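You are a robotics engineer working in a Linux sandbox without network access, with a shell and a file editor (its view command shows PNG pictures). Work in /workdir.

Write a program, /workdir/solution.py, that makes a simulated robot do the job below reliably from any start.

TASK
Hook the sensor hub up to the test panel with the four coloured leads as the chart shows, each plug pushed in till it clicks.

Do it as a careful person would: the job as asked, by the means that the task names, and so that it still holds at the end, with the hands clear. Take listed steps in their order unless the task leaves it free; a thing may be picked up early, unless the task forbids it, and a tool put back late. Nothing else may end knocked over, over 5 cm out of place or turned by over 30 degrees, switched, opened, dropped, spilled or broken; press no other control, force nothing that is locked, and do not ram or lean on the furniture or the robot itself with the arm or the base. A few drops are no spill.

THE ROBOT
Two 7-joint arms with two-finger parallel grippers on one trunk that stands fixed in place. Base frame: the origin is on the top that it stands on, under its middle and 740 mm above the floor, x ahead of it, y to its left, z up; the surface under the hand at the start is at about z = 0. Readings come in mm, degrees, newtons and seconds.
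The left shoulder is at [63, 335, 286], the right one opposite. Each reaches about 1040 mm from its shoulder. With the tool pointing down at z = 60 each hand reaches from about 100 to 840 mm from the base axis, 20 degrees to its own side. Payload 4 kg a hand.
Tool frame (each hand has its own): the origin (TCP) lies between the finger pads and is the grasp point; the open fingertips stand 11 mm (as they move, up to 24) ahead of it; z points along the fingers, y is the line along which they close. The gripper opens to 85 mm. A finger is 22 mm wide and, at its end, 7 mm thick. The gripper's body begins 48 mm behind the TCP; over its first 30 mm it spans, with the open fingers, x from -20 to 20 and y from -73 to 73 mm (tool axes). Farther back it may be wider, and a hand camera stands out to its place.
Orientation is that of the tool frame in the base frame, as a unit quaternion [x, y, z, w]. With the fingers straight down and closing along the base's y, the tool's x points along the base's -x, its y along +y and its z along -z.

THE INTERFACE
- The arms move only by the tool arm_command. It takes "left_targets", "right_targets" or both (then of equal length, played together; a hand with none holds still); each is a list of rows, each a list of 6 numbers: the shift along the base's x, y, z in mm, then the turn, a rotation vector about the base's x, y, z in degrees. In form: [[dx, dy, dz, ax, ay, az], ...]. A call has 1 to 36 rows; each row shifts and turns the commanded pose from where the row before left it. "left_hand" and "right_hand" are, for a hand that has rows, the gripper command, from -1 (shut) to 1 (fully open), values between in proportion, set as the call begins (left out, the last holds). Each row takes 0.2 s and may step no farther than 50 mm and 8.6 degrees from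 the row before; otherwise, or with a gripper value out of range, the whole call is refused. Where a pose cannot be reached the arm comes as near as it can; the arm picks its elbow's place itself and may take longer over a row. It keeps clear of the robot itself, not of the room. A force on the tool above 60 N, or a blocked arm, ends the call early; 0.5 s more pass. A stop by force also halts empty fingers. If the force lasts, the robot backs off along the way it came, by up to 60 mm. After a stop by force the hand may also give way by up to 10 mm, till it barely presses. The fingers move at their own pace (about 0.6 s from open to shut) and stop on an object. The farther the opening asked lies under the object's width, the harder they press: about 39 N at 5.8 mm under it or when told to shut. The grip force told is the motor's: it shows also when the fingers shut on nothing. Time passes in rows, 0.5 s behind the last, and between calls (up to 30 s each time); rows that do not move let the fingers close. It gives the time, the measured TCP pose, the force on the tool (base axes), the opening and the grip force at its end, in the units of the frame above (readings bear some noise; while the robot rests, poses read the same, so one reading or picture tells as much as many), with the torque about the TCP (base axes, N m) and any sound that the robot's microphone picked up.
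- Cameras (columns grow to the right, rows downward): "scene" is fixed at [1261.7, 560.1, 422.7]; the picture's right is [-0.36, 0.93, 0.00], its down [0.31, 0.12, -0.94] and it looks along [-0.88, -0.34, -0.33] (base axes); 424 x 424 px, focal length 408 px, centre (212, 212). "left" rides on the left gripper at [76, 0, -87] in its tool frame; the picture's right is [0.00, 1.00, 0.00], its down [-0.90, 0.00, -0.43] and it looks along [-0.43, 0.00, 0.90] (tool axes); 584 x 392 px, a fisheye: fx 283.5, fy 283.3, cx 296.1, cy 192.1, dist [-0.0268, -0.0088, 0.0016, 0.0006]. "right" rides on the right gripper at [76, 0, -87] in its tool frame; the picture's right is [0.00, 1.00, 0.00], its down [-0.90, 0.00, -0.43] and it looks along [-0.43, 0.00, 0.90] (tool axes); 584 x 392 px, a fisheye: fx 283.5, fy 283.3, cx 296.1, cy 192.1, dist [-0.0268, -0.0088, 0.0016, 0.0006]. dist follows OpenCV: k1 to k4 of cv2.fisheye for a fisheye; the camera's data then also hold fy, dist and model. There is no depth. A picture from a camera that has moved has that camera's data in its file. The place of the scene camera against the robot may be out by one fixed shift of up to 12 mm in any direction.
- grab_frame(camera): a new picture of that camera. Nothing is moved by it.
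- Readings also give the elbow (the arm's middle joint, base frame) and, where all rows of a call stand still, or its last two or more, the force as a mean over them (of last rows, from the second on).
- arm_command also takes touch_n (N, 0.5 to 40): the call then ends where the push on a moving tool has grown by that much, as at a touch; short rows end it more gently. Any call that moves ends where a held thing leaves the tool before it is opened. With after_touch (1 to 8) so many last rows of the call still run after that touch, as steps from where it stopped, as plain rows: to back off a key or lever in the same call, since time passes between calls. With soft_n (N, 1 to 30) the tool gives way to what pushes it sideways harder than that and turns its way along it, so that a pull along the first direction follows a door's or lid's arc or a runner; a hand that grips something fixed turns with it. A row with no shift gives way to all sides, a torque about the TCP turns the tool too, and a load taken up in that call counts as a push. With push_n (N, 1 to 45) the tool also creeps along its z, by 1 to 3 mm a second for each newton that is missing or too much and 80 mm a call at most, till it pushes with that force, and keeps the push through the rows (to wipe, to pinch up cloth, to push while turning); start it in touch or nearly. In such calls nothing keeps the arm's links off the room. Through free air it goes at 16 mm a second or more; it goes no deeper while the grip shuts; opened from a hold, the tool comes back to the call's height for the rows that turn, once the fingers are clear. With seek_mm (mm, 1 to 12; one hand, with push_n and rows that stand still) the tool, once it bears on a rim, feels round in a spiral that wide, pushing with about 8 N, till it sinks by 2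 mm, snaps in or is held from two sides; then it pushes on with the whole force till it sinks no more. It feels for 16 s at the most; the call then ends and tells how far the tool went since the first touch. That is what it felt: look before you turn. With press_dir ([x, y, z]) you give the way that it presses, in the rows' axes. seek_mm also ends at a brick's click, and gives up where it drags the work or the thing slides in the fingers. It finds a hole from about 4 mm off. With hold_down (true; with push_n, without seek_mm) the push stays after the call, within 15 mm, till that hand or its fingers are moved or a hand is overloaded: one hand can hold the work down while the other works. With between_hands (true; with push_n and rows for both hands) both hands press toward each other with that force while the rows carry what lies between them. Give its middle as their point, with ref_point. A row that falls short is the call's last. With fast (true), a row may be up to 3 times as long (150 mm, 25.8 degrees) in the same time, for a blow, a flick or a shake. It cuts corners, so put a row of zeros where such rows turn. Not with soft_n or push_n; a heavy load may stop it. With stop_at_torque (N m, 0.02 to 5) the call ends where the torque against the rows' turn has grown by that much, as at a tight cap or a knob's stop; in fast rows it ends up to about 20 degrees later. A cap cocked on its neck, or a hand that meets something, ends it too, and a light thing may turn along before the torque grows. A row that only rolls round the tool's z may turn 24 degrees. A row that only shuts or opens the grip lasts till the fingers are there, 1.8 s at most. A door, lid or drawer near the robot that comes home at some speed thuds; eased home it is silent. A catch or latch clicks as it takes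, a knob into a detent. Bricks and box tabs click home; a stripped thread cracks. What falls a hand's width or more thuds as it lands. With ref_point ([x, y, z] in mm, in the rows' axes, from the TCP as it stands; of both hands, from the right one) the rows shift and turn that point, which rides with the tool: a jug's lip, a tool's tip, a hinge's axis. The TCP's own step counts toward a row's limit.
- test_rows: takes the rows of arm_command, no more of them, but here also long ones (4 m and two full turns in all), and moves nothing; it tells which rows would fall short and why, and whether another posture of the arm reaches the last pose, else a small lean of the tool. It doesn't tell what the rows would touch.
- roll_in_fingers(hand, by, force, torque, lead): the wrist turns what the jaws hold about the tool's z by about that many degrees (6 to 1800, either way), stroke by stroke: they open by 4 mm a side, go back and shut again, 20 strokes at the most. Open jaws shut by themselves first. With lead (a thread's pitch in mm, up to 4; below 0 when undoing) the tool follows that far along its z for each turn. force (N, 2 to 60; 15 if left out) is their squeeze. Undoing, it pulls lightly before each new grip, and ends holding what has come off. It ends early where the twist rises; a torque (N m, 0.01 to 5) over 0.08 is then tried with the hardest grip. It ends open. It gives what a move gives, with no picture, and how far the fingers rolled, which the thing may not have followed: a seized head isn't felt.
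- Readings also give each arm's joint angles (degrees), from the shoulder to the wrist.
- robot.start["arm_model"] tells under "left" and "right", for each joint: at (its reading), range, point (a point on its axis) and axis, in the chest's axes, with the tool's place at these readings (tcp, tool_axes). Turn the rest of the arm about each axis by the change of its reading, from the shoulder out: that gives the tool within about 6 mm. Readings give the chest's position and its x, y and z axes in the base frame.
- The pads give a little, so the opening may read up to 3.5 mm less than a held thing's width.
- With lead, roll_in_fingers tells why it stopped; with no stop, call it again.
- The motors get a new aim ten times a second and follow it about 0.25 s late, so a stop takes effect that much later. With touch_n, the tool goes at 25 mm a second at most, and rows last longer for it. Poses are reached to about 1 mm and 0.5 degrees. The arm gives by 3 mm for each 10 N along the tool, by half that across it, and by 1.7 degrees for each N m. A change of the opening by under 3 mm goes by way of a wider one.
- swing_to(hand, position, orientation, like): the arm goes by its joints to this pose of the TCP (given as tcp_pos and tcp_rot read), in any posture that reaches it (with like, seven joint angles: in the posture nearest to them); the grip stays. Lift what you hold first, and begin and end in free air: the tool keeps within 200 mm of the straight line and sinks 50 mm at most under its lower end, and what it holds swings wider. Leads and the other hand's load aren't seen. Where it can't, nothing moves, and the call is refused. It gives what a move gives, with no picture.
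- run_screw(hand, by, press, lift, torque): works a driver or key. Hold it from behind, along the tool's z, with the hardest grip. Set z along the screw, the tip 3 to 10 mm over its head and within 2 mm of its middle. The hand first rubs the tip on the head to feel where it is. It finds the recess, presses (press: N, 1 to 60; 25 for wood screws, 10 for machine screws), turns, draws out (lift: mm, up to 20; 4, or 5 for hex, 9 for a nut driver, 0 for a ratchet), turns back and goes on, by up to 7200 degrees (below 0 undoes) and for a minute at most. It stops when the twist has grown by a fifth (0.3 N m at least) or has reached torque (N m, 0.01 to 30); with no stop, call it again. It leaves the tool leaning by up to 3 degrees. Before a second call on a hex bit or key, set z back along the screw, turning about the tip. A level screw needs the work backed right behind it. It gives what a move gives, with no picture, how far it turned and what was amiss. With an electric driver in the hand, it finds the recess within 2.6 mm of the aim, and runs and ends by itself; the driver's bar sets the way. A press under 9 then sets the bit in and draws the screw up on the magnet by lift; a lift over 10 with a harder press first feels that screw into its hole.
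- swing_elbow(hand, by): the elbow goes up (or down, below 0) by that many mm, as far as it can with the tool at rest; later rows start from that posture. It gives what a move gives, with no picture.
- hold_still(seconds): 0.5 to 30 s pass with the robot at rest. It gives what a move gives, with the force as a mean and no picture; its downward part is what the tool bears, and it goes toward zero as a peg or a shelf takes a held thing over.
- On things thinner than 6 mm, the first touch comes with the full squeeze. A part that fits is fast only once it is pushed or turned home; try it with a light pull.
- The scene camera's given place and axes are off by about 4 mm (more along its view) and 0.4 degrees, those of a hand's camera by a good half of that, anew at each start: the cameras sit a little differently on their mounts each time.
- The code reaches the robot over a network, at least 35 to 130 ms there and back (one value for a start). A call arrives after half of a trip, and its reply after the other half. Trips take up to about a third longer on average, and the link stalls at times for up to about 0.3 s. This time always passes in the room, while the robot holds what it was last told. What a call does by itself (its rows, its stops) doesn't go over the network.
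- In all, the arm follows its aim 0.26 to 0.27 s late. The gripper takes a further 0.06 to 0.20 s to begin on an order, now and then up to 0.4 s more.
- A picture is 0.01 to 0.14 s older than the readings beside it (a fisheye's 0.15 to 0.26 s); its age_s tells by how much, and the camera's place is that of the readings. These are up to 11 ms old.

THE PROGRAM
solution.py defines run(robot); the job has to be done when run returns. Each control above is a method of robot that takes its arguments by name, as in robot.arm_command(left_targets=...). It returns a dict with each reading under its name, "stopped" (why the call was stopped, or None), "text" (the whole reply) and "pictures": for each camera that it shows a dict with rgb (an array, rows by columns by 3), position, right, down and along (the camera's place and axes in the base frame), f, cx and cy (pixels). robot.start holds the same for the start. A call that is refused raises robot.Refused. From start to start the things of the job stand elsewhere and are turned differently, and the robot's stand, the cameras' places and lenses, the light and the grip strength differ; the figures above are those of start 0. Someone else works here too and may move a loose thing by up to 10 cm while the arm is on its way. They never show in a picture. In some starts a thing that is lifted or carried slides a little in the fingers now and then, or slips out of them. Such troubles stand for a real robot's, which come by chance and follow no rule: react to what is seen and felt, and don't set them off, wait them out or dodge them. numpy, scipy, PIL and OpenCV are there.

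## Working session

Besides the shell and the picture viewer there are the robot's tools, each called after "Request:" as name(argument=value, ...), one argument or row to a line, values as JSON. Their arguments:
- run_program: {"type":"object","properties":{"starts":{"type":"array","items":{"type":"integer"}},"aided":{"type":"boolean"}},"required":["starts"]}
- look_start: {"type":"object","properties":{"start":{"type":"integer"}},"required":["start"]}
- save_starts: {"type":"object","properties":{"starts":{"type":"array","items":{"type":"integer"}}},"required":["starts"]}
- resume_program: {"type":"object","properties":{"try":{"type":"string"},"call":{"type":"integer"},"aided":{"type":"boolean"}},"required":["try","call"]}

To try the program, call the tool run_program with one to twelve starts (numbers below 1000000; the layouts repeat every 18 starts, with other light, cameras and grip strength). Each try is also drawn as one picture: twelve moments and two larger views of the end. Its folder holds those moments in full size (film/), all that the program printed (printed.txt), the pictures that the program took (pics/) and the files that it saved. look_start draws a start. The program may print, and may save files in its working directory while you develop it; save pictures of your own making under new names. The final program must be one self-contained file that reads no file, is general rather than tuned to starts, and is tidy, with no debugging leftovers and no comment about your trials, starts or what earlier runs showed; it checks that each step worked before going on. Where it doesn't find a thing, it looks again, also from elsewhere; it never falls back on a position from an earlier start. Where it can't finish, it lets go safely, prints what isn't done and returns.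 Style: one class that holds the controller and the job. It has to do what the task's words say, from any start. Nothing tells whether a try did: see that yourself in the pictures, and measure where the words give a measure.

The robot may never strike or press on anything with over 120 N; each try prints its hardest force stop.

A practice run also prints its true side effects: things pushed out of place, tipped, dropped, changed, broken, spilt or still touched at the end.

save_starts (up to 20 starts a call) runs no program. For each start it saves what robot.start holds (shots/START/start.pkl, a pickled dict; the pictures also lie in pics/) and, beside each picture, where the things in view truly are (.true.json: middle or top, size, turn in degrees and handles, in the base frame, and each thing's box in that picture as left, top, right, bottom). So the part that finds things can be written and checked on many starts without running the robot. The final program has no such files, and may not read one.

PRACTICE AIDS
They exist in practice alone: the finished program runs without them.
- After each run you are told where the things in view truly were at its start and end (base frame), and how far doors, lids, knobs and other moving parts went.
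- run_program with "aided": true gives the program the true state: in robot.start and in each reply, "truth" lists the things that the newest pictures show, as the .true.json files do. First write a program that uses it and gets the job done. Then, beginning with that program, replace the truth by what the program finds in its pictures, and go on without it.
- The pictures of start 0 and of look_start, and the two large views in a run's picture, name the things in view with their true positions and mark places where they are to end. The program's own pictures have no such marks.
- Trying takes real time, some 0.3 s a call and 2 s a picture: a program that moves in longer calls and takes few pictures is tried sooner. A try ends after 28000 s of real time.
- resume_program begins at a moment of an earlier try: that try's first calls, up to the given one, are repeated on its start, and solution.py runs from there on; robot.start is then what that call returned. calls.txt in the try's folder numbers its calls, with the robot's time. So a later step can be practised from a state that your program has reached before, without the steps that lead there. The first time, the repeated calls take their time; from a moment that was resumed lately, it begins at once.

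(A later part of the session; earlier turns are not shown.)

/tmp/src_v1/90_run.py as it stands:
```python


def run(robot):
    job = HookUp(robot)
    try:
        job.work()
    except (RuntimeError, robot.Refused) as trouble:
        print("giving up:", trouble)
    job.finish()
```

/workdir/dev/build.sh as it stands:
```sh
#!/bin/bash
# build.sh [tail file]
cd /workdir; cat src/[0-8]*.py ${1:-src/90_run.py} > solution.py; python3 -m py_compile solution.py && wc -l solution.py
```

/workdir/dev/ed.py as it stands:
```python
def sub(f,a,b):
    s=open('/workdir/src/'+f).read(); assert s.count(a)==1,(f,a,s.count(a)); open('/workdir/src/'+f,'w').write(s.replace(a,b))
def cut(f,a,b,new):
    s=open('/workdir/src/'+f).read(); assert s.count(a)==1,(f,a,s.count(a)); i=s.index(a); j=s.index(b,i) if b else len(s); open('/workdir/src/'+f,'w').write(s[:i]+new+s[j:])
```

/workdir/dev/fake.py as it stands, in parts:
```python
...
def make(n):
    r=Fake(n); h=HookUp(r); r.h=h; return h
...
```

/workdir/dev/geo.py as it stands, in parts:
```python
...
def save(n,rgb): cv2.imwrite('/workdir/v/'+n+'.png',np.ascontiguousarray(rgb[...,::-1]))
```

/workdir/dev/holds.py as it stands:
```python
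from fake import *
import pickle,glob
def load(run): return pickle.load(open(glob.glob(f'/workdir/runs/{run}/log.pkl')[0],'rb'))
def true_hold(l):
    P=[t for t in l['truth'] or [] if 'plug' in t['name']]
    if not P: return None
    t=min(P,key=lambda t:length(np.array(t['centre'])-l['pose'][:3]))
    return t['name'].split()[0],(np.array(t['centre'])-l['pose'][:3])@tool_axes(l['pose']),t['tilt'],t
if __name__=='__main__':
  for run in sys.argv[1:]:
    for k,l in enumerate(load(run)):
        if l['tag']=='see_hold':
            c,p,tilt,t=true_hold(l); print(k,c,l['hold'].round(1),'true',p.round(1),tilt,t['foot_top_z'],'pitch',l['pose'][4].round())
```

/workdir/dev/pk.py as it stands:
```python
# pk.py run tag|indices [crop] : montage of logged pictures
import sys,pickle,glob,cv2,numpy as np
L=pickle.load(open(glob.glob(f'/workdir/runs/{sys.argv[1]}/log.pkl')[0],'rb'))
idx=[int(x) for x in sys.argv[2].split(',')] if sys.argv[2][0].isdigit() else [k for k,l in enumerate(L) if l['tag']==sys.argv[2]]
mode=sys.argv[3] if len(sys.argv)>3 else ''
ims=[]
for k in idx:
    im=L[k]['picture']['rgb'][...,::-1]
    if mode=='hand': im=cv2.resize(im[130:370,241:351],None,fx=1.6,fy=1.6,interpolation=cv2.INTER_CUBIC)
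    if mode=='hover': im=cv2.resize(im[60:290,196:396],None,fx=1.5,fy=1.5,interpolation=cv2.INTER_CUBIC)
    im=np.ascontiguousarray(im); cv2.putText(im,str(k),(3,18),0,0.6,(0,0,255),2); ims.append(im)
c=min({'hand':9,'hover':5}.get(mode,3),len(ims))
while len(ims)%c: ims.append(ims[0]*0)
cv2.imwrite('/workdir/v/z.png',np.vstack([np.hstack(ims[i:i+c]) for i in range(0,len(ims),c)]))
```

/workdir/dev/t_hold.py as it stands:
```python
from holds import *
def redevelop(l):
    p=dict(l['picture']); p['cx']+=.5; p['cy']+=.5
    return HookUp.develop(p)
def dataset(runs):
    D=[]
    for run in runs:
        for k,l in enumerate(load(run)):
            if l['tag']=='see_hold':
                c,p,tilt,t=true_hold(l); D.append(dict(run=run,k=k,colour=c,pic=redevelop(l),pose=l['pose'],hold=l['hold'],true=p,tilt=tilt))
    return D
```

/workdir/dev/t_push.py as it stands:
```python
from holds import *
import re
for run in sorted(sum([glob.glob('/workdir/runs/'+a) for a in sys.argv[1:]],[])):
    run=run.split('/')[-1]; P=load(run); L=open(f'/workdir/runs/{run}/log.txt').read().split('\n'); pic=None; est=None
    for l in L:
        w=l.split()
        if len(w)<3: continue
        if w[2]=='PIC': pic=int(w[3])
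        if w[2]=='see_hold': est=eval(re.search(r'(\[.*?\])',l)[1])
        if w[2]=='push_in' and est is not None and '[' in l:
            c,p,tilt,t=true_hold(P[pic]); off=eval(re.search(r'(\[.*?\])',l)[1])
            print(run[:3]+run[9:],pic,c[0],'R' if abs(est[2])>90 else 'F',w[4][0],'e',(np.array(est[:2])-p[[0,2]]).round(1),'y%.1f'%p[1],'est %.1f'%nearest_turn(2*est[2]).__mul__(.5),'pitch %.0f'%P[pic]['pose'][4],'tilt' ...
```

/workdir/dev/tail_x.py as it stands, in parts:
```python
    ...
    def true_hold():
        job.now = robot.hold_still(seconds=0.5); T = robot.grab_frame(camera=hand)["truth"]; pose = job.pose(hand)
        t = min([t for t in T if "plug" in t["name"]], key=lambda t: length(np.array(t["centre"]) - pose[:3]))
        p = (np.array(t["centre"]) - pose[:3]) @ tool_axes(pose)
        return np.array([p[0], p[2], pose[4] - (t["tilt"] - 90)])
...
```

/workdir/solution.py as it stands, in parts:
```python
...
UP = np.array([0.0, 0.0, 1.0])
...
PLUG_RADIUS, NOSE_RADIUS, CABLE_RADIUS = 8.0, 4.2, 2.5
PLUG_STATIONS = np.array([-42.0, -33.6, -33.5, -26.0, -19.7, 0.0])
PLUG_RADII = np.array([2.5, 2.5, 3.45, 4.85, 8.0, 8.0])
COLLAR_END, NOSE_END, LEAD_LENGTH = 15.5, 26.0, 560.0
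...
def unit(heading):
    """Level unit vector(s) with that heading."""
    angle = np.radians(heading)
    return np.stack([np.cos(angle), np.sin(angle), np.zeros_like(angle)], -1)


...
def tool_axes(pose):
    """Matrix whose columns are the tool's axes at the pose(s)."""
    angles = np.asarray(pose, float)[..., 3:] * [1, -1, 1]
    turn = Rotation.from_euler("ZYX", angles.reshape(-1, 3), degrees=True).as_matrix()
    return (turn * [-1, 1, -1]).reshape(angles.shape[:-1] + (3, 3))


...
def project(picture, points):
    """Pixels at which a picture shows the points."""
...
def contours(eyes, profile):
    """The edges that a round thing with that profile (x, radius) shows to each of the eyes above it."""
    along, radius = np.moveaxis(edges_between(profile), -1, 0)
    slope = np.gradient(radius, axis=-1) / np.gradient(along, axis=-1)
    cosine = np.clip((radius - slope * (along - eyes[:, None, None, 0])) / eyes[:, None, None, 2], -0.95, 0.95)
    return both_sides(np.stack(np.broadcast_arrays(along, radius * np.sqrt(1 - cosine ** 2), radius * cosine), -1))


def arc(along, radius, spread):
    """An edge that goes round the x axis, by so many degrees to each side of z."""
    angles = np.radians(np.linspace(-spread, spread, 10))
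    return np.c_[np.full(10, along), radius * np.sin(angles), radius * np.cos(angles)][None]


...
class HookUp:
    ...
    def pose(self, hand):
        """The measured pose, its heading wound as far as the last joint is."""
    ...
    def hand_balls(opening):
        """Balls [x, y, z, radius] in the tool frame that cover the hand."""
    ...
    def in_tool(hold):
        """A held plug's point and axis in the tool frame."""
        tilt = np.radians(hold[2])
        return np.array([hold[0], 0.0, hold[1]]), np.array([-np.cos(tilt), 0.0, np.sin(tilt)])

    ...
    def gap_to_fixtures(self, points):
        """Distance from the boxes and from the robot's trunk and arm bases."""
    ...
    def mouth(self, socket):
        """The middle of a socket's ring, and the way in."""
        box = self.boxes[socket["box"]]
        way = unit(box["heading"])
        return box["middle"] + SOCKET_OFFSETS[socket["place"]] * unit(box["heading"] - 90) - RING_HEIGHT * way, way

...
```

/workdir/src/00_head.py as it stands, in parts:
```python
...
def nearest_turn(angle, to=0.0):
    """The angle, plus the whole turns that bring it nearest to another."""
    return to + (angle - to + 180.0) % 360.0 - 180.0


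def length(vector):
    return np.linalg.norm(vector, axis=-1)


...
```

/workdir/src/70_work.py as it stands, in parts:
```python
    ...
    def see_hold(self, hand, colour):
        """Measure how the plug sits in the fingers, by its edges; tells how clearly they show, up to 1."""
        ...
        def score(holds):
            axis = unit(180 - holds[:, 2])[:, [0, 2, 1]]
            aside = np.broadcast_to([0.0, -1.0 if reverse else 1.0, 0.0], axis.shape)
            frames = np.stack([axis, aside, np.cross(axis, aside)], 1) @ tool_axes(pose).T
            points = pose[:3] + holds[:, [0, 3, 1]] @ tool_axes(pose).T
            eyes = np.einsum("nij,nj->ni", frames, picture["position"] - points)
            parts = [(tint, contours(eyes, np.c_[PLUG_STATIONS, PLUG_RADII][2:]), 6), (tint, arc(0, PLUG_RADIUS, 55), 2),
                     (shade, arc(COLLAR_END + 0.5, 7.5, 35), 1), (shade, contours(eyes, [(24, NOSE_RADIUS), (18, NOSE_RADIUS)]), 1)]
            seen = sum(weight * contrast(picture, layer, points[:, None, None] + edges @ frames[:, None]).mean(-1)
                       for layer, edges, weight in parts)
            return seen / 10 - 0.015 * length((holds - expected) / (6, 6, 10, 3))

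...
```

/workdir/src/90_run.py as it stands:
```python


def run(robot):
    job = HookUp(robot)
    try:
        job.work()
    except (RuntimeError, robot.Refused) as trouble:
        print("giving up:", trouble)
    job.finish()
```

```bash
cd /workdir; awk '$1>125 && $1<215' runs/017_start26/log.txt | grep -E "see_hold|push_in|CMD|TEST|pinch" | grep -v PIC | sed 's/stopped in row//; s/the commanded pose.*got//' | cut -c1-230; awk '$1>660 && $1<750' runs/017_start22/log.txt | grep -E "see_hold|push_in|CMD|TEST|pinch" | grep -v PIC | sed 's/stopped in row//; s/the commanded pose.*got//'| cut -c1-230; cd dev; python3 t_push.py 017_start26 017_start22 | head -30 | grep " F e\| T e" | grep -v " T e"; python3 pk.py 017_start22 35,36,38,45,55,58,59,60,61
```

```text
 129.3 #69 see_hold left orange -> 0.52 [-11.6, 21.3, -20.8] 
 142.6 #73   CMD left [430.9, 285.4, 72.8, 135.3, -17.3, 2.4]  3 (left hand): it sank and bears again, or is held from two sides; the comm {the left tool went since the first touch:(-2.00,2.60,-0.20)} (0.20,0.60,1.90) 16.80
 145.9 #75 push_in -> False [12.3, -13.2, 0.0, 0.3, 0.3, 0.0] 
 149.2 #79 see_hold left orange -> 0.65 [-9.8, 20.0, -20.4] 
 170.8 #83   CMD left [429.9, 284.5, 70.4, 133.6, -14.0, -1.2] None {the left tool went since the first touch:(-4.20,2.90,0.60)} (3.30,-8.60,2.60) 16.40
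 174.0 #85 push_in -> False [13.7, -12.6, -1.2, -0.5, 0.3, -0.2] 
 177.4 #89 see_hold left orange -> 0.66 [-8.0, 19.8, -21.0] 
 198.9 #93   CMD left [429.3, 286.0, 76.6, 134.2, -20.0, 1.2] None {the left tool went since the first touch:(-2.10,1.70,4.10)} (3.80,-6.00,0.70) 16.40
 201.9 #95 push_in -> False [11.7, -13.2, -0.8, 0.1, 0.3, -0.1] 
 677.2 #281   CMD right [459.3, -321.6, 69.8, 225.2, 16.2, 1.8]  3 (right hand): it sank and bears again, or is held from two sides; the com {the right tool went since the first touch:(4.50,6.30,2.20)} (-0.60,0.30,0.10) 16.10
 680.9 #283 push_in -> False [-11.6, -12.2, 1.3, 0.4, -0.7, 0.0] 
 684.3 #287 see_hold right purple -> 0.65 [13.0, 13.1, -156.6] 
 705.3 #291   CMD right [459.5, -322.2, 69.0, 225.8, 16.0, -0.2]  3 (right hand): it sank and bears again, or is held from two sides; the com {the right tool went since the first touch:(3.60,3.90,5.00)} (-0.10,-1.20,0.60) 16.20
 708.8 #293 push_in -> False [-12.6, -12.4, 0.6, 0.3, -0.9, 0.4] 
 712.4 #297 see_hold right purple -> 0.61 [13.0, 12.1, -153.1] 
 734.7 #301   CMD right [459.5, -320.7, 77.0, 225.0, 25.3, 1.0] None {the right tool went since the first touch:(2.40,4.40,9.80)} (-7.60,-6.20,1.50) 16.50
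 737.9 #303 push_in -> False [-13.6, -11.8, 0.3, 0.3, -0.2, -0.1] 
01722 36 p R F e [ 4.6 -5.3] y0.4 est 18.4 pitch 10 tilt 6 dz 1.3 dp -0.7
01722 37 p R F e [ 5.5 -6.4] y0.2 est 23.4 pitch 10 tilt 13 dz 0.6 dp -0.9
01722 38 p R F e [ 6.2 -7.8] y0.2 est 26.9 pitch 9 tilt 17 dz 0.3 dp -0.2
01726 11 o F F e [-2.7  2.6] y0.1 est -20.8 pitch -10 tilt 5 dz 0.0 dp 0.3
01726 12 o F F e [-1.3  1.8] y0.5 est -20.4 pitch -10 tilt 7 dz -1.2 dp 0.3
01726 13 o F F e [-0.2  0.3] y-0.3 est -21.0 pitch -10 tilt 9 dz -0.8 dp 0.3
```

View /workdir/v/z.png

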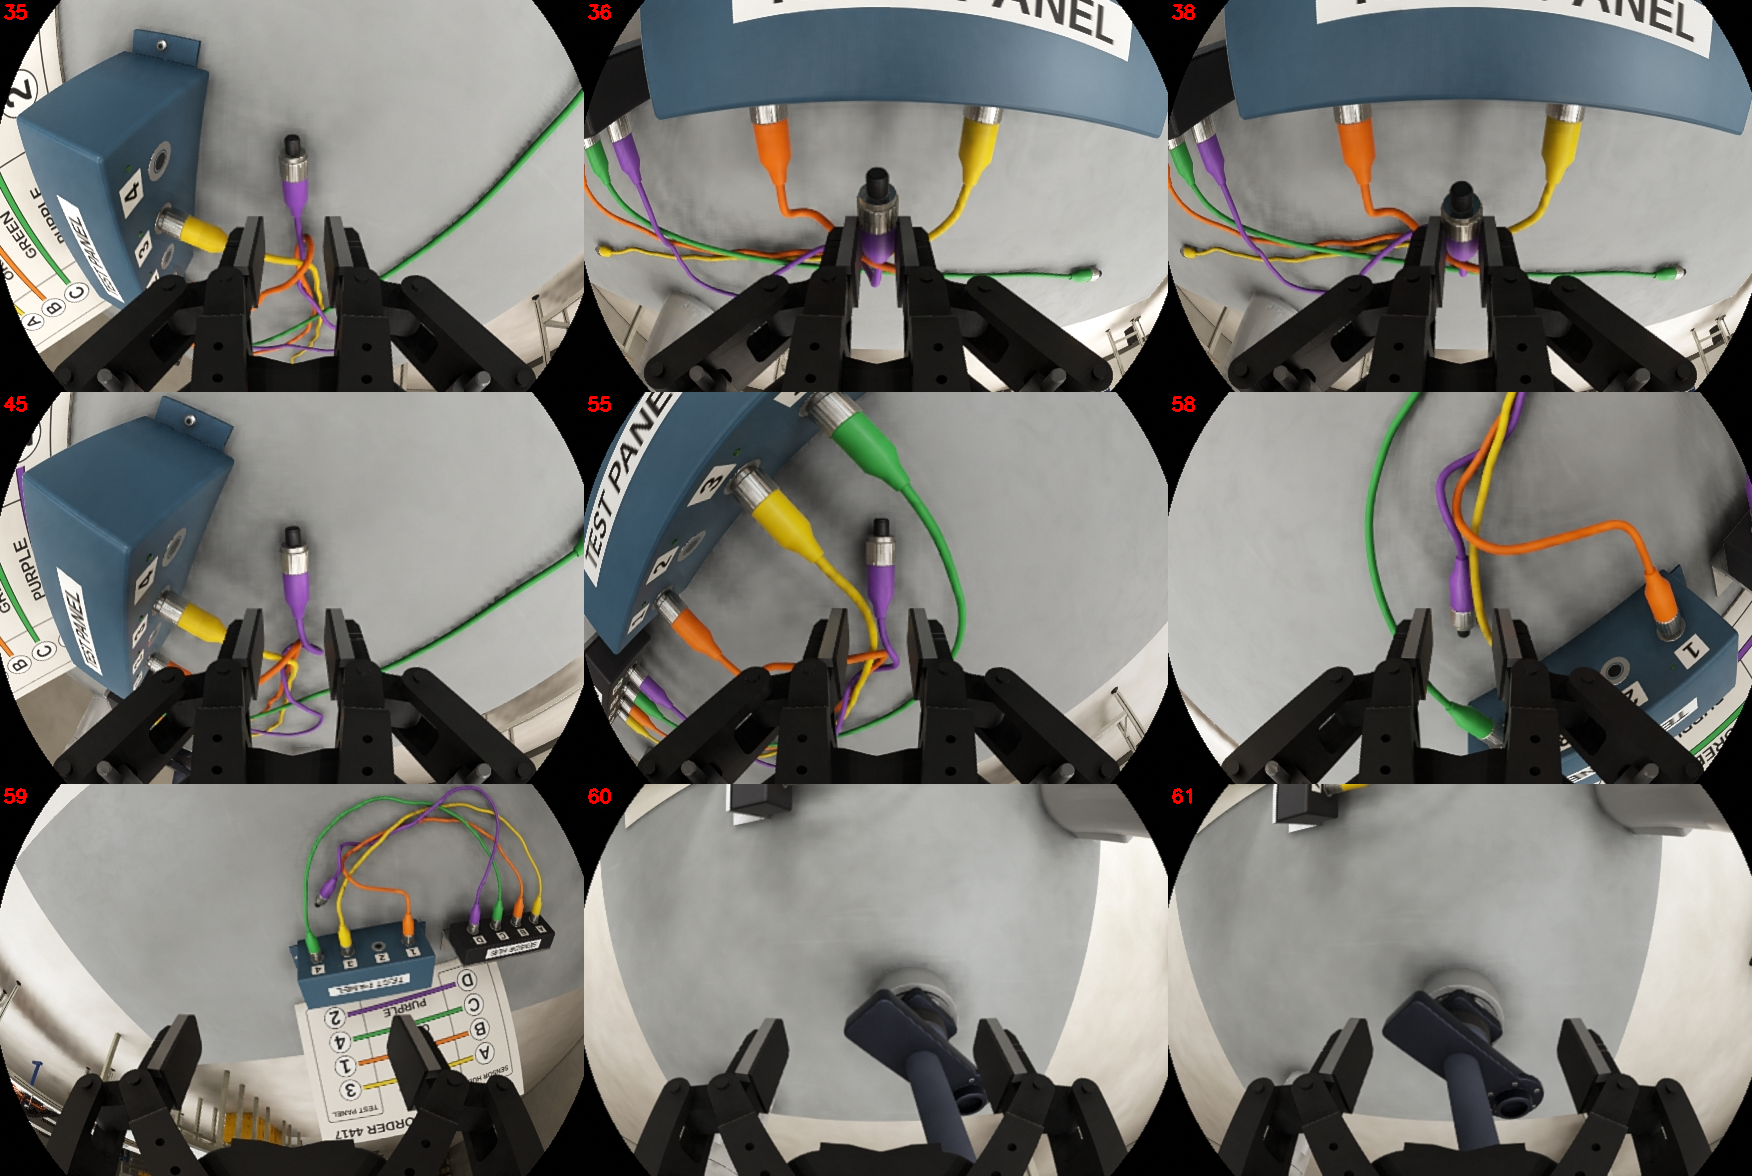

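```bash
cd /workdir/dev; cat > t_see2.py <<'E'
from t_hold import *
import multiprocessing as mp, re
def collect(run):
    D=[]; L=open(f'/workdir/runs/{run}/log.txt').read().split('\n'); P=load(run); last=None
    for k,l in enumerate(P):
        if l['tag']!='see_hold' or not l['truth']: continue
        c,p,tilt,t=true_hold(l)
        first=P[k-1]['tag']!='see_hold'
        if first: last=l['hold']
        rev=abs(last[2])>90
        if length(p)<60: D.append(dict(run=run,k=k,colour=c,l=l,expected=last,true=np.array([p[0],p[2]]),tilt=tilt-90,pitch=l['pose'][4],rev=rev,first=first))
    return D
def one(d):
    h=make(0); pic=redevelop(d['l']); h.photograph=lambda hand:pic; h.pose=lambda hand:d['l']['pose']; h.hold['left']=d['expected'].copy()
    s=h.see_hold('left',d['colour']); return np.r_[h.hold['left'],s]
if __name__=='__main__':
    if len(sys.argv)>1:
        D=sum([collect(f.split('/')[-1]) for a in sys.argv[1:] for f in sorted(glob.glob('/workdir/runs/'+a))],[])
        for d in D: d['l']={k:d['l'][k] for k in ('picture','pose')}
        pickle.dump(D,open('/tmp/holds.pkl','wb'))
    D=pickle.load(open('/tmp/holds.pkl','rb')); R=np.array(mp.Pool(2).map(one,D)); np.save('/tmp/holdsR.npy',R)
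    G={}
    for d,r in zip(D,R):
        g=('R' if d['rev'] else 'F')+str(int(round(nearest_turn(2*d['expected'][2])/30)*15))
        true_tilt=d['pitch']-d['tilt']*(-1 if d['rev'] else 1)
        G.setdefault(g,[]).append(np.r_[r[:2]-d['true'],nearest_turn(2*r[2])/2-true_tilt,r[3],d['expected'][:2]-d['true'],nearest_turn(2*d['expected'][2])/2-true_tilt])
    for g in sorted(G):
        E=np.array(G[g]); print(g,len(E),'est mean',E[:,:3].mean(0).round(1),'sd',E[:,:3].std(0).round(1),'maxz',abs(E[:,1]).max().round(1),'score',np.percentile(E[:,3],[0,50]).round(2),'| prior mean',E[:,4:].mean(0).round(1),'sd',E[:,4:].std(0).round(1),'max',abs(E[:,4:]).max(0).round(1))
E
time python3 t_see2.py '013_*' '017_*'
```

```text
F-15 4 est mean [-0.7  1.1 -2.7] sd [1.3 0.9 2. ] maxz 2.6 score [0.52 0.64] | prior mean [-0.6  0.3  1.9] sd [0.5 0.6 1.4] max [1.3 1.1 4. ]
F0 156 est mean [-0.4  0.9 -2.4] sd [0.7 0.7 1.3] maxz 3.4 score [0.56 0.63] | prior mean [-0.4  0.8 -1.2] sd [1.3 1.4 5.6] max [ 5.7  6.4 24.8]
F15 10 est mean [-0.5  0.8 -2.6] sd [1.5 1.6 3.9] maxz 5.0 score [0.49 0.6 ] | prior mean [ 0.1  0.2 -0.4] sd [0.9 0.6 1.2] max [2.2 1.7 3.8]
R-15 1 est mean [0.1 0.9 1.1] sd [0. 0. 0.] maxz 0.9 score [0.74 0.74] | prior mean [ 0.4  1.2 -0. ] sd [0. 0. 0.] max [0.4 1.2 0. ]
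R0 54 est mean [ 0.6 -0.1 -0.7] sd [0.6 0.7 1.3] maxz 1.9 score [0.55 0.72] | prior mean [0.5 0.4 0.1] sd [0.6 0.6 1.6] max [2.2 2.7 8.1]
R15 5 est mean [ 2.  -2.2  0.1] sd [1.3 1.7 1.5] maxz 5.3 score [0.59 0.64] | prior mean [ 1.6  0.6 -4.2] sd [1.4 0.5 4.7] max [ 3.5  1.2 11.6]
real	0m46.244s
user	1m24.260s
sys	0m2.123s
```

```bash
cd /workdir/dev; python3 - <<'E'
from t_see2 import *
D=pickle.load(open('/tmp/holds.pkl','rb')); R=np.load('/tmp/holdsR.npy')
for d,r in zip(D,R):
    tt=d['pitch']-d['tilt']*(-1 if d['rev'] else 1); pe=np.r_[d['true']-d['expected'][:2],tt-nearest_turn(2*d['expected'][2])/2]; e=np.r_[r[:2]-d['true'],nearest_turn(2*r[2])/2-tt]
    if (abs(pe)>(3,2.5,6)).any() or (abs(e)>(3,2.5,7)).any(): print(d['run'][:3]+d['run'][9:],d['k'],d['first'],d['expected'].round(),'moved',pe.round(1),'err',e.round(1),r[3].round(2))
E
```

```text
01312 34 True [-9. 21.  0.] moved [ 5.3 -6.3 24. ] err [-0.7  1.2 -2.4] 0.61
01312 35 False [-9. 21.  0.] moved [ 5.7 -5.8 23.9] err [-2.1  2.6 -3. ] 0.61
01312 36 False [-9. 21.  0.] moved [ 5.4 -6.4 24. ] err [-0.8  2.1 -2.8] 0.63
01312 44 True [-11.  17.   0.] moved [ 4.7 -5.7 24.8] err [-1.7  1.7 -3.7] 0.61
01312 45 False [-11.  17.   0.] moved [ 4.8 -5.9 24.1] err [-1.   1.1 -2.1] 0.62
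01312 46 False [-11.  17.   0.] moved [ 5.3 -5.9 24.7] err [-1.2  1.1 -3.2] 0.61
01312 64 True [-9. 17.  0.] moved [ 4.1 -4.4 15.7] err [-0.8  1.6 -1.8] 0.6
0132 7 True [-10.  20.  -0.] moved [ 0.5 -0.2  0.1] err [-2.9  3.1 -2.9] 0.61
0132 101 True [-11.  21.   0.] moved [ 2.1 -2.2  7.8] err [ 0.   0.5 -0.8] 0.62
0132 115 True [-9. 25.  0.] moved [ 2.1 -3.4 10.4] err [ 0.5  0.3 -0.4] 0.61
0135 35 True [  11.   17. -180.] moved [ 0.6 -2.7 -8.1] err [ 0.   0.1 -0.8] 0.75
0135 39 True [ 16.  17. 180.] moved [ 0.3 -2.6 -7.5] err [ 1.9 -1.2  1.9] 0.7
0136 200 True [-10.  17.   0.] moved [ 3.1 -3.7 12. ] err [-1.   2.  -2.6] 0.63
0138 92 True [-10.  17.   0.] moved [  2.2  -4.4 -12.6] err [-0.9  0.6 -3.9] 0.65
0138 93 False [-10.  17.   0.] moved [  2.3  -4.  -12.5] err [-0.5 -0.4 -3.1] 0.65
0138 94 False [-10.  17.   0.] moved [  2.2  -4.3 -13.4] err [ 0.3 -0.7 -2.4] 0.66
0139 17 True [-10.  21.  -0.] moved [ 2.2 -3.5  9.3] err [-0.2  0.9 -0.4] 0.6
01720 7 True [-8. 21. -0.] moved [-1.2 -1.3  0.2] err [-1.6  3.4 -4. ] 0.63
01722 16 True [-11.  21.  -0.] moved [ 3.9 -4.3 15. ] err [-1.3  2.2 -3. ] 0.6
01722 24 True [-10.  26.  14.] moved [-0.6  0.5  0.5] err [ -2.9   2.5 -13.1] 0.6
01722 36 True [  10.   21. -165.] moved [-0.8 -1.   0.7] err [ 4.6 -5.3  2.8] 0.64
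01722 37 False [  10.   21. -165.] moved [-2.9 -1.2  7.9] err [ 1.1 -0.2 -1.4] 0.64
01722 38 False [  10.   21. -165.] moved [-3.5 -0.7 11.6] err [ 1.4 -1.2 -1.1] 0.59
01726 7 True [-10.  17.   0.] moved [-0.  -0.1 -0.3] err [-2.9  3.3 -4.4] 0.59
01726 11 True [ -9.  19. -15.] moved [ 0.2 -0.1  0. ] err [-2.7  2.6 -6.1] 0.52
01726 17 True [-9. 17. -0.] moved [-0.6 -0.6  0.3] err [-1.5  2.5 -3. ] 0.6
01729 39 True [-9. 17.  0.] moved [ 2.3 -2.9  8.8] err [ -2.4   1.6 -12.2] 0.61
01730 7 True [-14.  26.  15.] moved [-1.2  0.2 -0.1] err [-3.7  5.  -5.6] 0.49
```

```bash
cd /workdir/dev; python3 - <<'E'
from ed import *
sub('70_work.py','return seen / 10 - 0.015 * length((holds - expected) / (6, 6, 10, 3))','return seen / 10 - WP * np.log1p(length((holds - expected) / SP) ** 2)')
E
for p in "0.006 1.5,1.5,4,1.5" "0.012 1.5,1.5,4,1.5" "0.012 3,3,6,2" "0.024 3,3,6,2"; do set -- $p; ./build.sh dev/tail.py >/dev/null; sed -i "s/^TRACE_STEP = .*/&\nWP,SP=$1,($2)/" ../solution.py; echo $p; python3 t_see2.py | cut -d'|' -f1; done
```

```text
0.006 1.5,1.5,4,1.5
F-15 4 est mean [-0.7  1.1 -3. ] sd [1.3 0.9 2.1] maxz 2.6 score [0.52 0.64] 
F0 156 est mean [-0.3  0.8 -2.4] sd [0.6 0.7 1.3] maxz 3.3 score [0.56 0.63] 
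F15 10 est mean [-0.6  1.  -2.7] sd [1.6 1.7 4.1] maxz 5.4 score [0.49 0.61] 
R-15 1 est mean [0.1 0.9 1.1] sd [0. 0. 0.] maxz 0.9 score [0.74 0.74] 
R0 54 est mean [ 0.5 -0.1 -0.7] sd [0.5 0.7 1.2] maxz 1.9 score [0.55 0.72] 
R15 5 est mean [ 1.7 -1.6 -0.1] sd [1.6 1.9 1.5] maxz 5.4 score [0.6  0.64] 
0.012 1.5,1.5,4,1.5
F-15 4 est mean [-0.5  1.  -2.1] sd [1.  0.7 1.9] maxz 2.0 score [0.51 0.64] 
F0 156 est mean [-0.2  0.7 -2.1] sd [0.7 0.7 1.6] maxz 4.2 score [0.56 0.63] 
F15 10 est mean [-0.6  1.  -2.7] sd [1.5 1.6 3.9] maxz 5.0 score [0.47 0.6 ] 
R-15 1 est mean [0.1 0.9 1.1] sd [0. 0. 0.] maxz 0.9 score [0.74 0.74] 
R0 54 est mean [ 0.5  0.1 -0.8] sd [0.5 0.6 1.1] maxz 1.9 score [0.55 0.72] 
R15 5 est mean [ 0.9 -0.5 -0.5] sd [0.5 0.4 0.8] maxz 1.2 score [0.58 0.63] 
0.012 3,3,6,2
F-15 4 est mean [-0.6  1.  -2.5] sd [1.1 0.8 1.9] maxz 2.3 score [0.52 0.64] 
F0 156 est mean [-0.3  0.8 -2.3] sd [0.6 0.7 1.2] maxz 2.9 score [0.56 0.63] 
F15 10 est mean [-0.5  0.9 -2.7] sd [1.5 1.6 3.9] maxz 5.0 score [0.48 0.6 ] 
R-15 1 est mean [0.1 0.9 1.1] sd [0. 0. 0.] maxz 0.9 score [0.74 0.74] 
R0 54 est mean [ 0.5 -0.1 -0.8] sd [0.5 0.7 1.2] maxz 1.9 score [0.55 0.72] 
R15 5 est mean [ 1.6 -1.6 -0.1] sd [1.5 1.9 1.5] maxz 5.3 score [0.59 0.64] 
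0.024 3,3,6,2
F-15 4 est mean [-0.4  0.9 -1.6] sd [0.9 0.6 1.5] maxz 1.8 score [0.51 0.64] 
F0 156 est mean [-0.2  0.7 -2.1] sd [0.7 0.7 1.6] maxz 4.2 score [0.56 0.63] 
F15 10 est mean [-0.4  0.8 -2.4] sd [1.2 1.2 3.5] maxz 3.9 score [0.46 0.6 ] 
R-15 1 est mean [0.1 0.9 1.1] sd [0. 0. 0.] maxz 0.9 score [0.74 0.74] 
R0 54 est mean [ 0.5 -0.  -0.7] sd [0.5 0.6 1.1] maxz 1.6 score [0.55 0.72] 
R15 5 est mean [ 1.  -0.7 -0.5] sd [0.4 0.4 0.8] maxz 1.2 score [0.57 0.63] 
```

```bash
cd /workdir/dev; cat > t_see3.py <<'E'
from t_see2 import *
D=pickle.load(open('/tmp/holds.pkl','rb')); R=np.load('/tmp/holdsR.npy'); ims=[]
for key in sys.argv[1:]:
    run,k=key.split(':'); i=[i for i,d in enumerate(D) if d['run'][:3]+d['run'][9:]==run and d['k']==int(k)][0]; d=D[i]
    pic=redevelop(d['l']); pose=d['l']['pose']; S=4; x0,y0=256,(160 if d['rev'] else 200); 
    im=cv2.resize(pic['rgb'][y0:y0+(110 if d['rev'] else 110),x0:x0+80,::-1],None,fx=S,fy=S,interpolation=cv2.INTER_CUBIC); im=np.ascontiguousarray(np.clip(255*(im/255.)**0.7,0,255).astype(np.uint8))
    tt=d['pitch']-d['tilt']*(-1 if d['rev'] else 1)+180*d['rev']
    for hold,col in ((np.r_[d['true'],tt],(0,255,0)),(R[i,:3],(0,0,255))):
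        holds=np.r_[hold,0][None]; axis=unit(180-holds[:,2])[:,[0,2,1]]; aside=np.broadcast_to([0.,-1. if d['rev'] else 1.,0],axis.shape)
        frames=np.stack([axis,aside,np.cross(axis,aside)],1)@tool_axes(pose).T; points=pose[:3]+holds[:,[0,3,1]]@tool_axes(pose).T
        eyes=np.einsum("nij,nj->ni",frames,pic["position"]-points)
        for e in (contours(eyes,np.c_[PLUG_STATIONS,PLUG_RADII][2:]),arc(0,8,55),arc(COLLAR_END+.5,7.5,35),contours(eyes,[(24,NOSE_RADIUS),(18,NOSE_RADIUS)])):
            for p in project(pic,points[:,None,None]+e@frames[:,None]).reshape(-1,2): cv2.circle(im,tuple(((p-[x0,y0]+.5)*S).astype(int)),1,col,-1)
    ims.append(im)
cv2.imwrite('../v/z.png',np.hstack(ims))
E
./build.sh dev/tail.py >/dev/null; sed -i "s/^TRACE_STEP = .*/&\nWP,SP=0.012,(3,3,6,2)/" ../solution.py; python3 t_see2.py >/dev/null; python3 t_see3.py 01730:7 01726:7 01722:24 01720:7 01722:36
```

```text
(no output)
```

View /workdir/v/z.png

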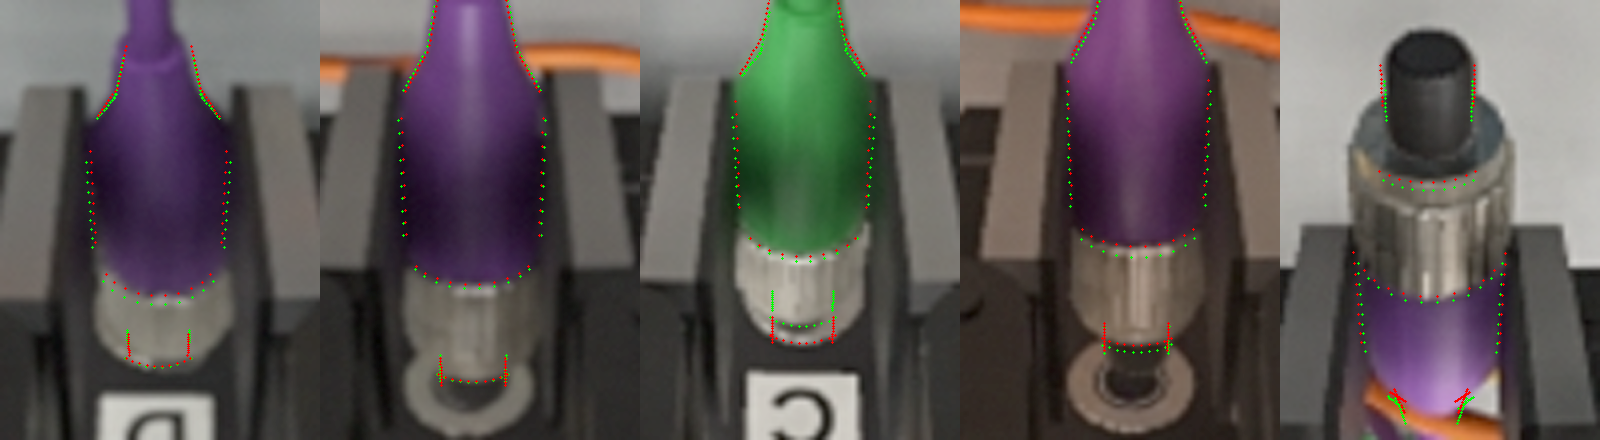

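```bash
cd /workdir/dev; for p in "0.02 1.5,1.5,3,1.5" "0.035 2,2,4,1.5" "0.035 3,3,6,2"; do set -- $p; ./build.sh dev/tail.py >/dev/null; sed -i "s/^TRACE_STEP = .*/&\nWP,SP=$1,($2)/" ../solution.py; echo $p; python3 t_see2.py | cut -d'|' -f1 | grep -v "R-15"; done; python3 - <<'E'
from holds import *
P=load('017_start26'); l=P[11]; h=make(8); h.boxes=l['boxes']; h.sockets=l['sockets']; h.opening['left']=16
for pose in ([430.9, 285.4, 72.8, 135.3, -17.3, 2.4],[429.9, 284.5, 70.4, 133.6, -14.0, -1.2],[429.3, 286.0, 76.6, 134.2, -20.0, 1.2]):
    pose=np.array(pose); b=h.hand_balls(16); pts=pose[:3]+b[:,:3]@tool_axes(pose).T; g=h.gap_to_fixtures(pts)-b[:,3]
    pt,ax=h.in_tool(np.array([-9,18.7,-15])); nose=pose[:3]+tool_axes(pose)@(pt+26*ax); m,w=h.mouth(h.sockets[4])
    print(g.min().round(1),b[g.argmin()],'nose',((nose-m)@np.array([w,np.cross(UP,w),UP]).T).round(1))
E
python3 pk.py 017_start26 10,11,12
```

```text
0.02 1.5,1.5,3,1.5
F-15 4 est mean [ 0.8 -0.2  0.1] sd [1.3 1.5 0.4] maxz 2.7 score [0.53 0.63] 
F0 156 est mean [-0.1  0.6 -1.6] sd [0.7 0.7 1.6] maxz 4.2 score [0.56 0.62] 
F15 10 est mean [ 0.   0.4 -1.1] sd [0.8 0.8 1.4] maxz 2.3 score [0.44 0.59] 
R0 54 est mean [ 0.4  0.1 -0.8] sd [0.4 0.5 1. ] maxz 1.1 score [0.53 0.72] 
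R15 5 est mean [ 0.9 -0.5 -0.5] sd [0.5 0.4 0.8] maxz 1.2 score [0.55 0.62] 
0.035 2,2,4,1.5
F-15 4 est mean [ 0.7 -0.2  0.2] sd [1.2 1.5 0.7] maxz 2.7 score [0.51 0.62] 
F0 156 est mean [-0.1  0.6 -1.6] sd [0.8 0.8 2.1] maxz 4.2 score [0.52 0.62] 
F15 10 est mean [ 0.2  0.2 -0.8] sd [0.7 0.5 1.2] maxz 1.4 score [0.44 0.59] 
R0 54 est mean [ 0.4  0.1 -0.7] sd [0.4 0.5 0.9] maxz 1.1 score [0.53 0.71] 
R15 5 est mean [ 0.8 -0.4 -0.6] sd [0.4 0.5 0.6] maxz 1.2 score [0.53 0.62] 
0.035 3,3,6,2
F-15 4 est mean [ 0.8 -0.2 -0.2] sd [1.3 1.5 0.2] maxz 2.7 score [0.53 0.63] 
F0 156 est mean [-0.2  0.7 -1.9] sd [0.7 0.7 1.6] maxz 4.1 score [0.54 0.62] 
F15 10 est mean [ 0.1  0.3 -1.1] sd [0.7 0.6 1.2] maxz 1.7 score [0.45 0.6 ] 
R0 54 est mean [ 0.5  0.1 -0.8] sd [0.4 0.5 1.1] maxz 1.1 score [0.54 0.72] 
R15 5 est mean [ 0.9 -0.5 -0.5] sd [0.5 0.4 0.8] maxz 1.2 score [0.55 0.63] 
-0.3 [ -9. -29. -26.   8.] nose [ 7.4  1.6 -0.8]
0.4 [ -9.  29. -26.   8.] nose [ 8.7  1.3 -1.5]
1.8 [ -9. -29. -26.   8.] nose [7.9 1.5 1.7]
```

View /workdir/v/z.png

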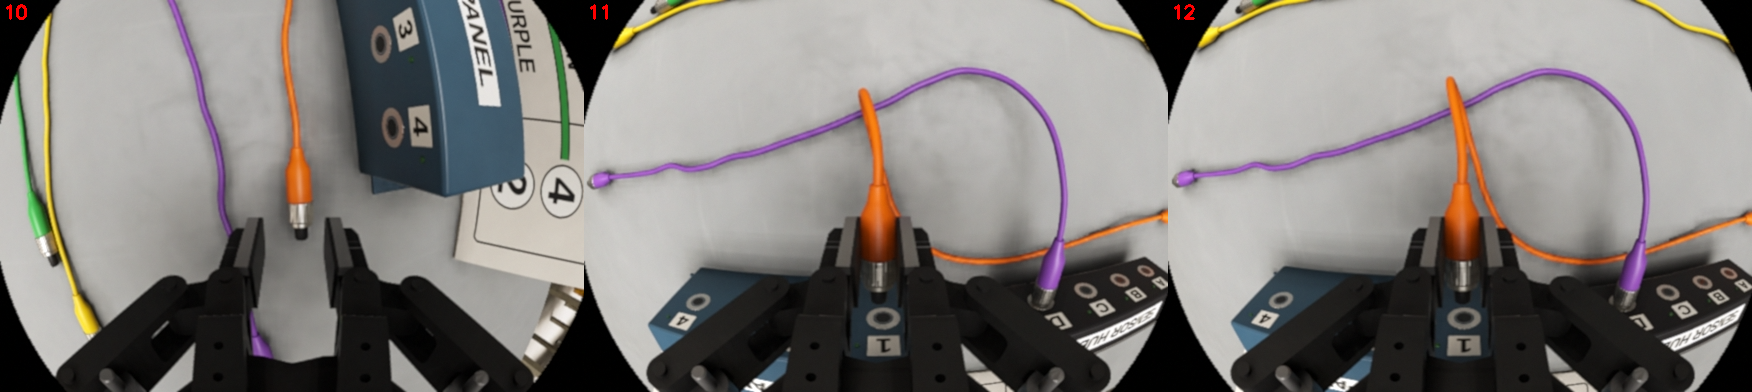

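```bash
cd /workdir/dev; cat fake.py; grep -E "look_at_leads ->|look_at_leads [0-9]" ../runs/017_start22/log.txt | sed -n '14,30p' | cut -c1-150; python3 dg.py 017_start22 25 60 | grep -v NONE | cut -c1-140; python3 pk.py 017_start22 61,62,63,65,67,69,71,79,83
```

```text
import sys; sys.path.insert(0,'/workdir')
from solution import *
import geo, copy
class Fake:
    class Refused(Exception): pass
    def __init__(s,n):
        s.start=geo.ld(n); s.now={k:copy.deepcopy(v) for k,v in s.start.items() if k!='pictures'}; s.h=None
    def arm_command(s,**k):
        for hand in HANDS:
            rows=k.get(hand+'_targets')
            if not rows: continue
            assert len(rows)<=36
            for r in rows:
                assert length(np.array(r[:3]))<=50 and length(np.array(r[3:]))<=8.6,r
                s.h.now=s.now; p0=s.h.pose(hand)
                s.now[hand+'_tcp_pos']=list(np.add(s.now[hand+'_tcp_pos'],r[:3]))
                s.now[hand+'_tcp_rot']=list((Rotation.from_rotvec(r[3:],degrees=True)*Rotation.from_quat(s.now[hand+'_tcp_rot'])).as_quat())
                p=s.h.pose(hand); w=s.h.wrist(hand,p)
                s.now[hand+'_joint angles'][6]=(p[3]-heading_of(w)-180)*s.h.wrist_sense[hand]
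                s.now[hand+'_elbow']=list(s.h.shoulder[hand]+w*0.5+[0,0,250])
                s.now['time']+=0.2
        s.now['time']+=0.5; return s.now
    def test_rows(s,**k): return {}
    def hold_still(s,seconds): s.now['time']+=1; return s.now
BOX={'A':[((216.4,245.6),135),((391,421.5),135)],'A2':[((287,175),135),((463,351),135)],'B':[((315.6,-147.7),45),((492,-324),45)],'C':[((490.7,323.9),-45),((313,146),-45)]}
def kind(n): return {0:'A',6:'A',1:'A2',8:'A2',10:'A2',17:'A2',5:'C',13:'C'}.get(n%18,'B')
def boxes(n): return [{'middle':np.array([*m,52.]),'heading':float(h)} for m,h in BOX[kind(n)]]
def make(n):
    r=Fake(n); h=HookUp(r); r.h=h; return h
if __name__=='__main__':
  import time
  for n in (0,1,2,5,12,29):
    h=make(n); t=time.time(); h.photograph=lambda hand:print('  ',hand,h.pose(hand).round(),round(h.now['time']),end='')
    g=boxes(n)[1]; print(n)
    list(h.views(h.lattice(g, range(-330, 331, 110), (3,), (65,)), -unit(g['heading']),h.lattice(g, range(-240, 241, 60), (220, 270, 320), (410,)),1))
    h.boxes=boxes(n)
    for box in h.boxes: list(h.views(h.lattice(box, (-85, 0, 85), (3,), (40, 88)), -unit(box["heading"]), h.lattice(box, range(-100, 101, 25), (130, 155, 180), (150, 180, 210)),1))
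    b=h.bench(); pts=np.r_[h.lattice(b,(-280,0,280),(-135,),(45,)),h.lattice(b,(-280,0,280),(-230,),(210,))]
    list(h.views(pts,-unit(b['heading'])*0.87+0.5*UP,h.lattice(b,range(-160,161,40),(20,70,120,170),(290,340,390)),1))
    print(' cpu',round(time.time()-t))
1004.8 #420 look_at_leads 1 -> None y215  | o185  | g298  | p270 [156.0, 80.0]/-41/0.93 
1043.3 #441 look_at_leads 2 -> None y201  | o207  | g261  | p181 [156.0, 81.0]/-42/0.91 
1095.6 #471 look_at_leads 3 -> None y218  | o237  | g275  | p190 [164.0, 77.0]/-42/0.91 
1111.6 #482 look_at_leads 0 -> None y204  | o226  | g261  | p183 [164.0, 78.0]/-39/0.89 
1128.8 #491 look_at_leads 1 -> None y399  | o392  | g391  | p398 [163.0, 79.0]/-39/0.92 
1167.8 #505 look_at_leads 2 -> None y195  | o219  | g259  | p179 [164.0, 79.0]/-39/0.92 
1185.2 #516 look_at_leads 3 -> None y221  | o227  | g284  | p201 [164.0, 77.0]/-41/0.91 
1201.3 #527 look_at_leads 0 -> None y203  | o224  | g257  | p185 [164.0, 78.0]/-38/0.90 
1218.7 #536 look_at_leads 1 -> None y405  | o378  | g399  | p407 [164.0, 79.0]/-39/0.92 
1286.5 #565 look_at_leads 2 -> None y422  | o409  | g407  | p392 [165.0, 79.0]/-44/0.92 
1304.8 #574 look_at_leads 3 -> None y440  | o371  | g407  | p440 [165.0, 78.0]/-46/0.92 
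1348.5 #592 look_at_leads 0 -> None y163  | o202  | g260  | p184 [165.0, 77.0]/-45/0.91 
1370.6 #601 look_at_leads 1 -> None y406  | o391  | g404  | p407 [165.0, 78.0]/-44/0.91 
1404.8 #617 look_at_leads 2 -> None y183  | o225  | g264  | p192 [164.0, 79.0]/-44/0.93 
1424.1 #628 look_at_leads 3 -> None y454  | o355  | g428  | p447 [165.0, 78.0]/-49/0.92 
1464.0 #642 look_at_leads 0 -> None y189  | o231  | g267  | p196 [164.0, 79.0]/-44/0.90 cpu8
1481.4 #651 look_at_leads 1 -> None y389  | o397  | g395  | p415 [164.0, 79.0]/-44/0.92 
== 017_start22 60
25 1371#601 p82 pc1(-19,211) >(35,188) r10.0/15/0 h83 NOHOVER
27 1424#628 p87 pc1(-78,208) >(-121,165) l11.8 h88 NOHOVER noroute noroute noroute noroute noroute
29 1481#651 p91 pc1(-66,211) >(-43,156) l21.1 h92 NOHOVER
30 1529#669 p94 pc1(-13,208) >(42,231) r13.3/15/0 h95 NOHOVER
31 1558#682 p97 pc1(-74,209) >(-51,154) l22.2 h98 NOHOVER
33 1624#709 p102 pc1(-38,213) >(-177,156) l26.5 noroute NOHOVER
37 1716#754 p110 pc1(-74,209) >(-51,154) l27.5 h111 NOHOVER
39 1782#781 p115 pc1(-18,211) >(-18,151) r19.1/-15/0 h116 NOHOVER
40 1806#793 p118 pc1(-64,212) >(-107,169) l40.8 h119 NOHOVER
41 1851#811 p121 pP1(162,75) >(120,117) r9.9/0/-12 h122 NOHOVER
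43 1907#838 p126 pc1(-90,204) >(-133,161) l26.1/15/0 noroute NOHOVER
45 1955#861 p130 pc1(-51,212) >(-190,154) l46.2 h131 NOHOVER
46 2002#879 p133 pc1(-39,212) >(-178,155) l53.9 noroute NOHOVER
48 2050#901 p137 pc1(-55,212) >(-78,157) l57.2 h138 NOHOVER
49 2092#919 p140 pP1(162,75) >(233,146) r13.1/15/12 h141 NOHOVER
51 2150#946 p145 pc1(-17,211) >(37,188) r26.1/-15/0 h146 NOHOVER
52 2176#959 p148 pc1(-58,211) >(-35,156) l60.9 h149 NOHOVER
53 2218#977 p151 pP1(162,75) >(233,146) r15.8/-15/-12 h152 c15.9 d17 NOPINCH NOPULL
55 2278#1009 p156 pc1(-18,207) >(41,207) r29.4/15/0 h157 NOHOVER
56 2299#1021 p159 pc1(-17,209) >(-17,150) r31.5/-15/0 h160 NOHOVER
57 2320#1033 p162 pP1(162,75) >(233,146) r21.0/15/12 h163 NOHOVER
59 2382#1060 p167 pc1(-18,207) >(41,207) r35.7/-15/0 h168 NOHOVER
```

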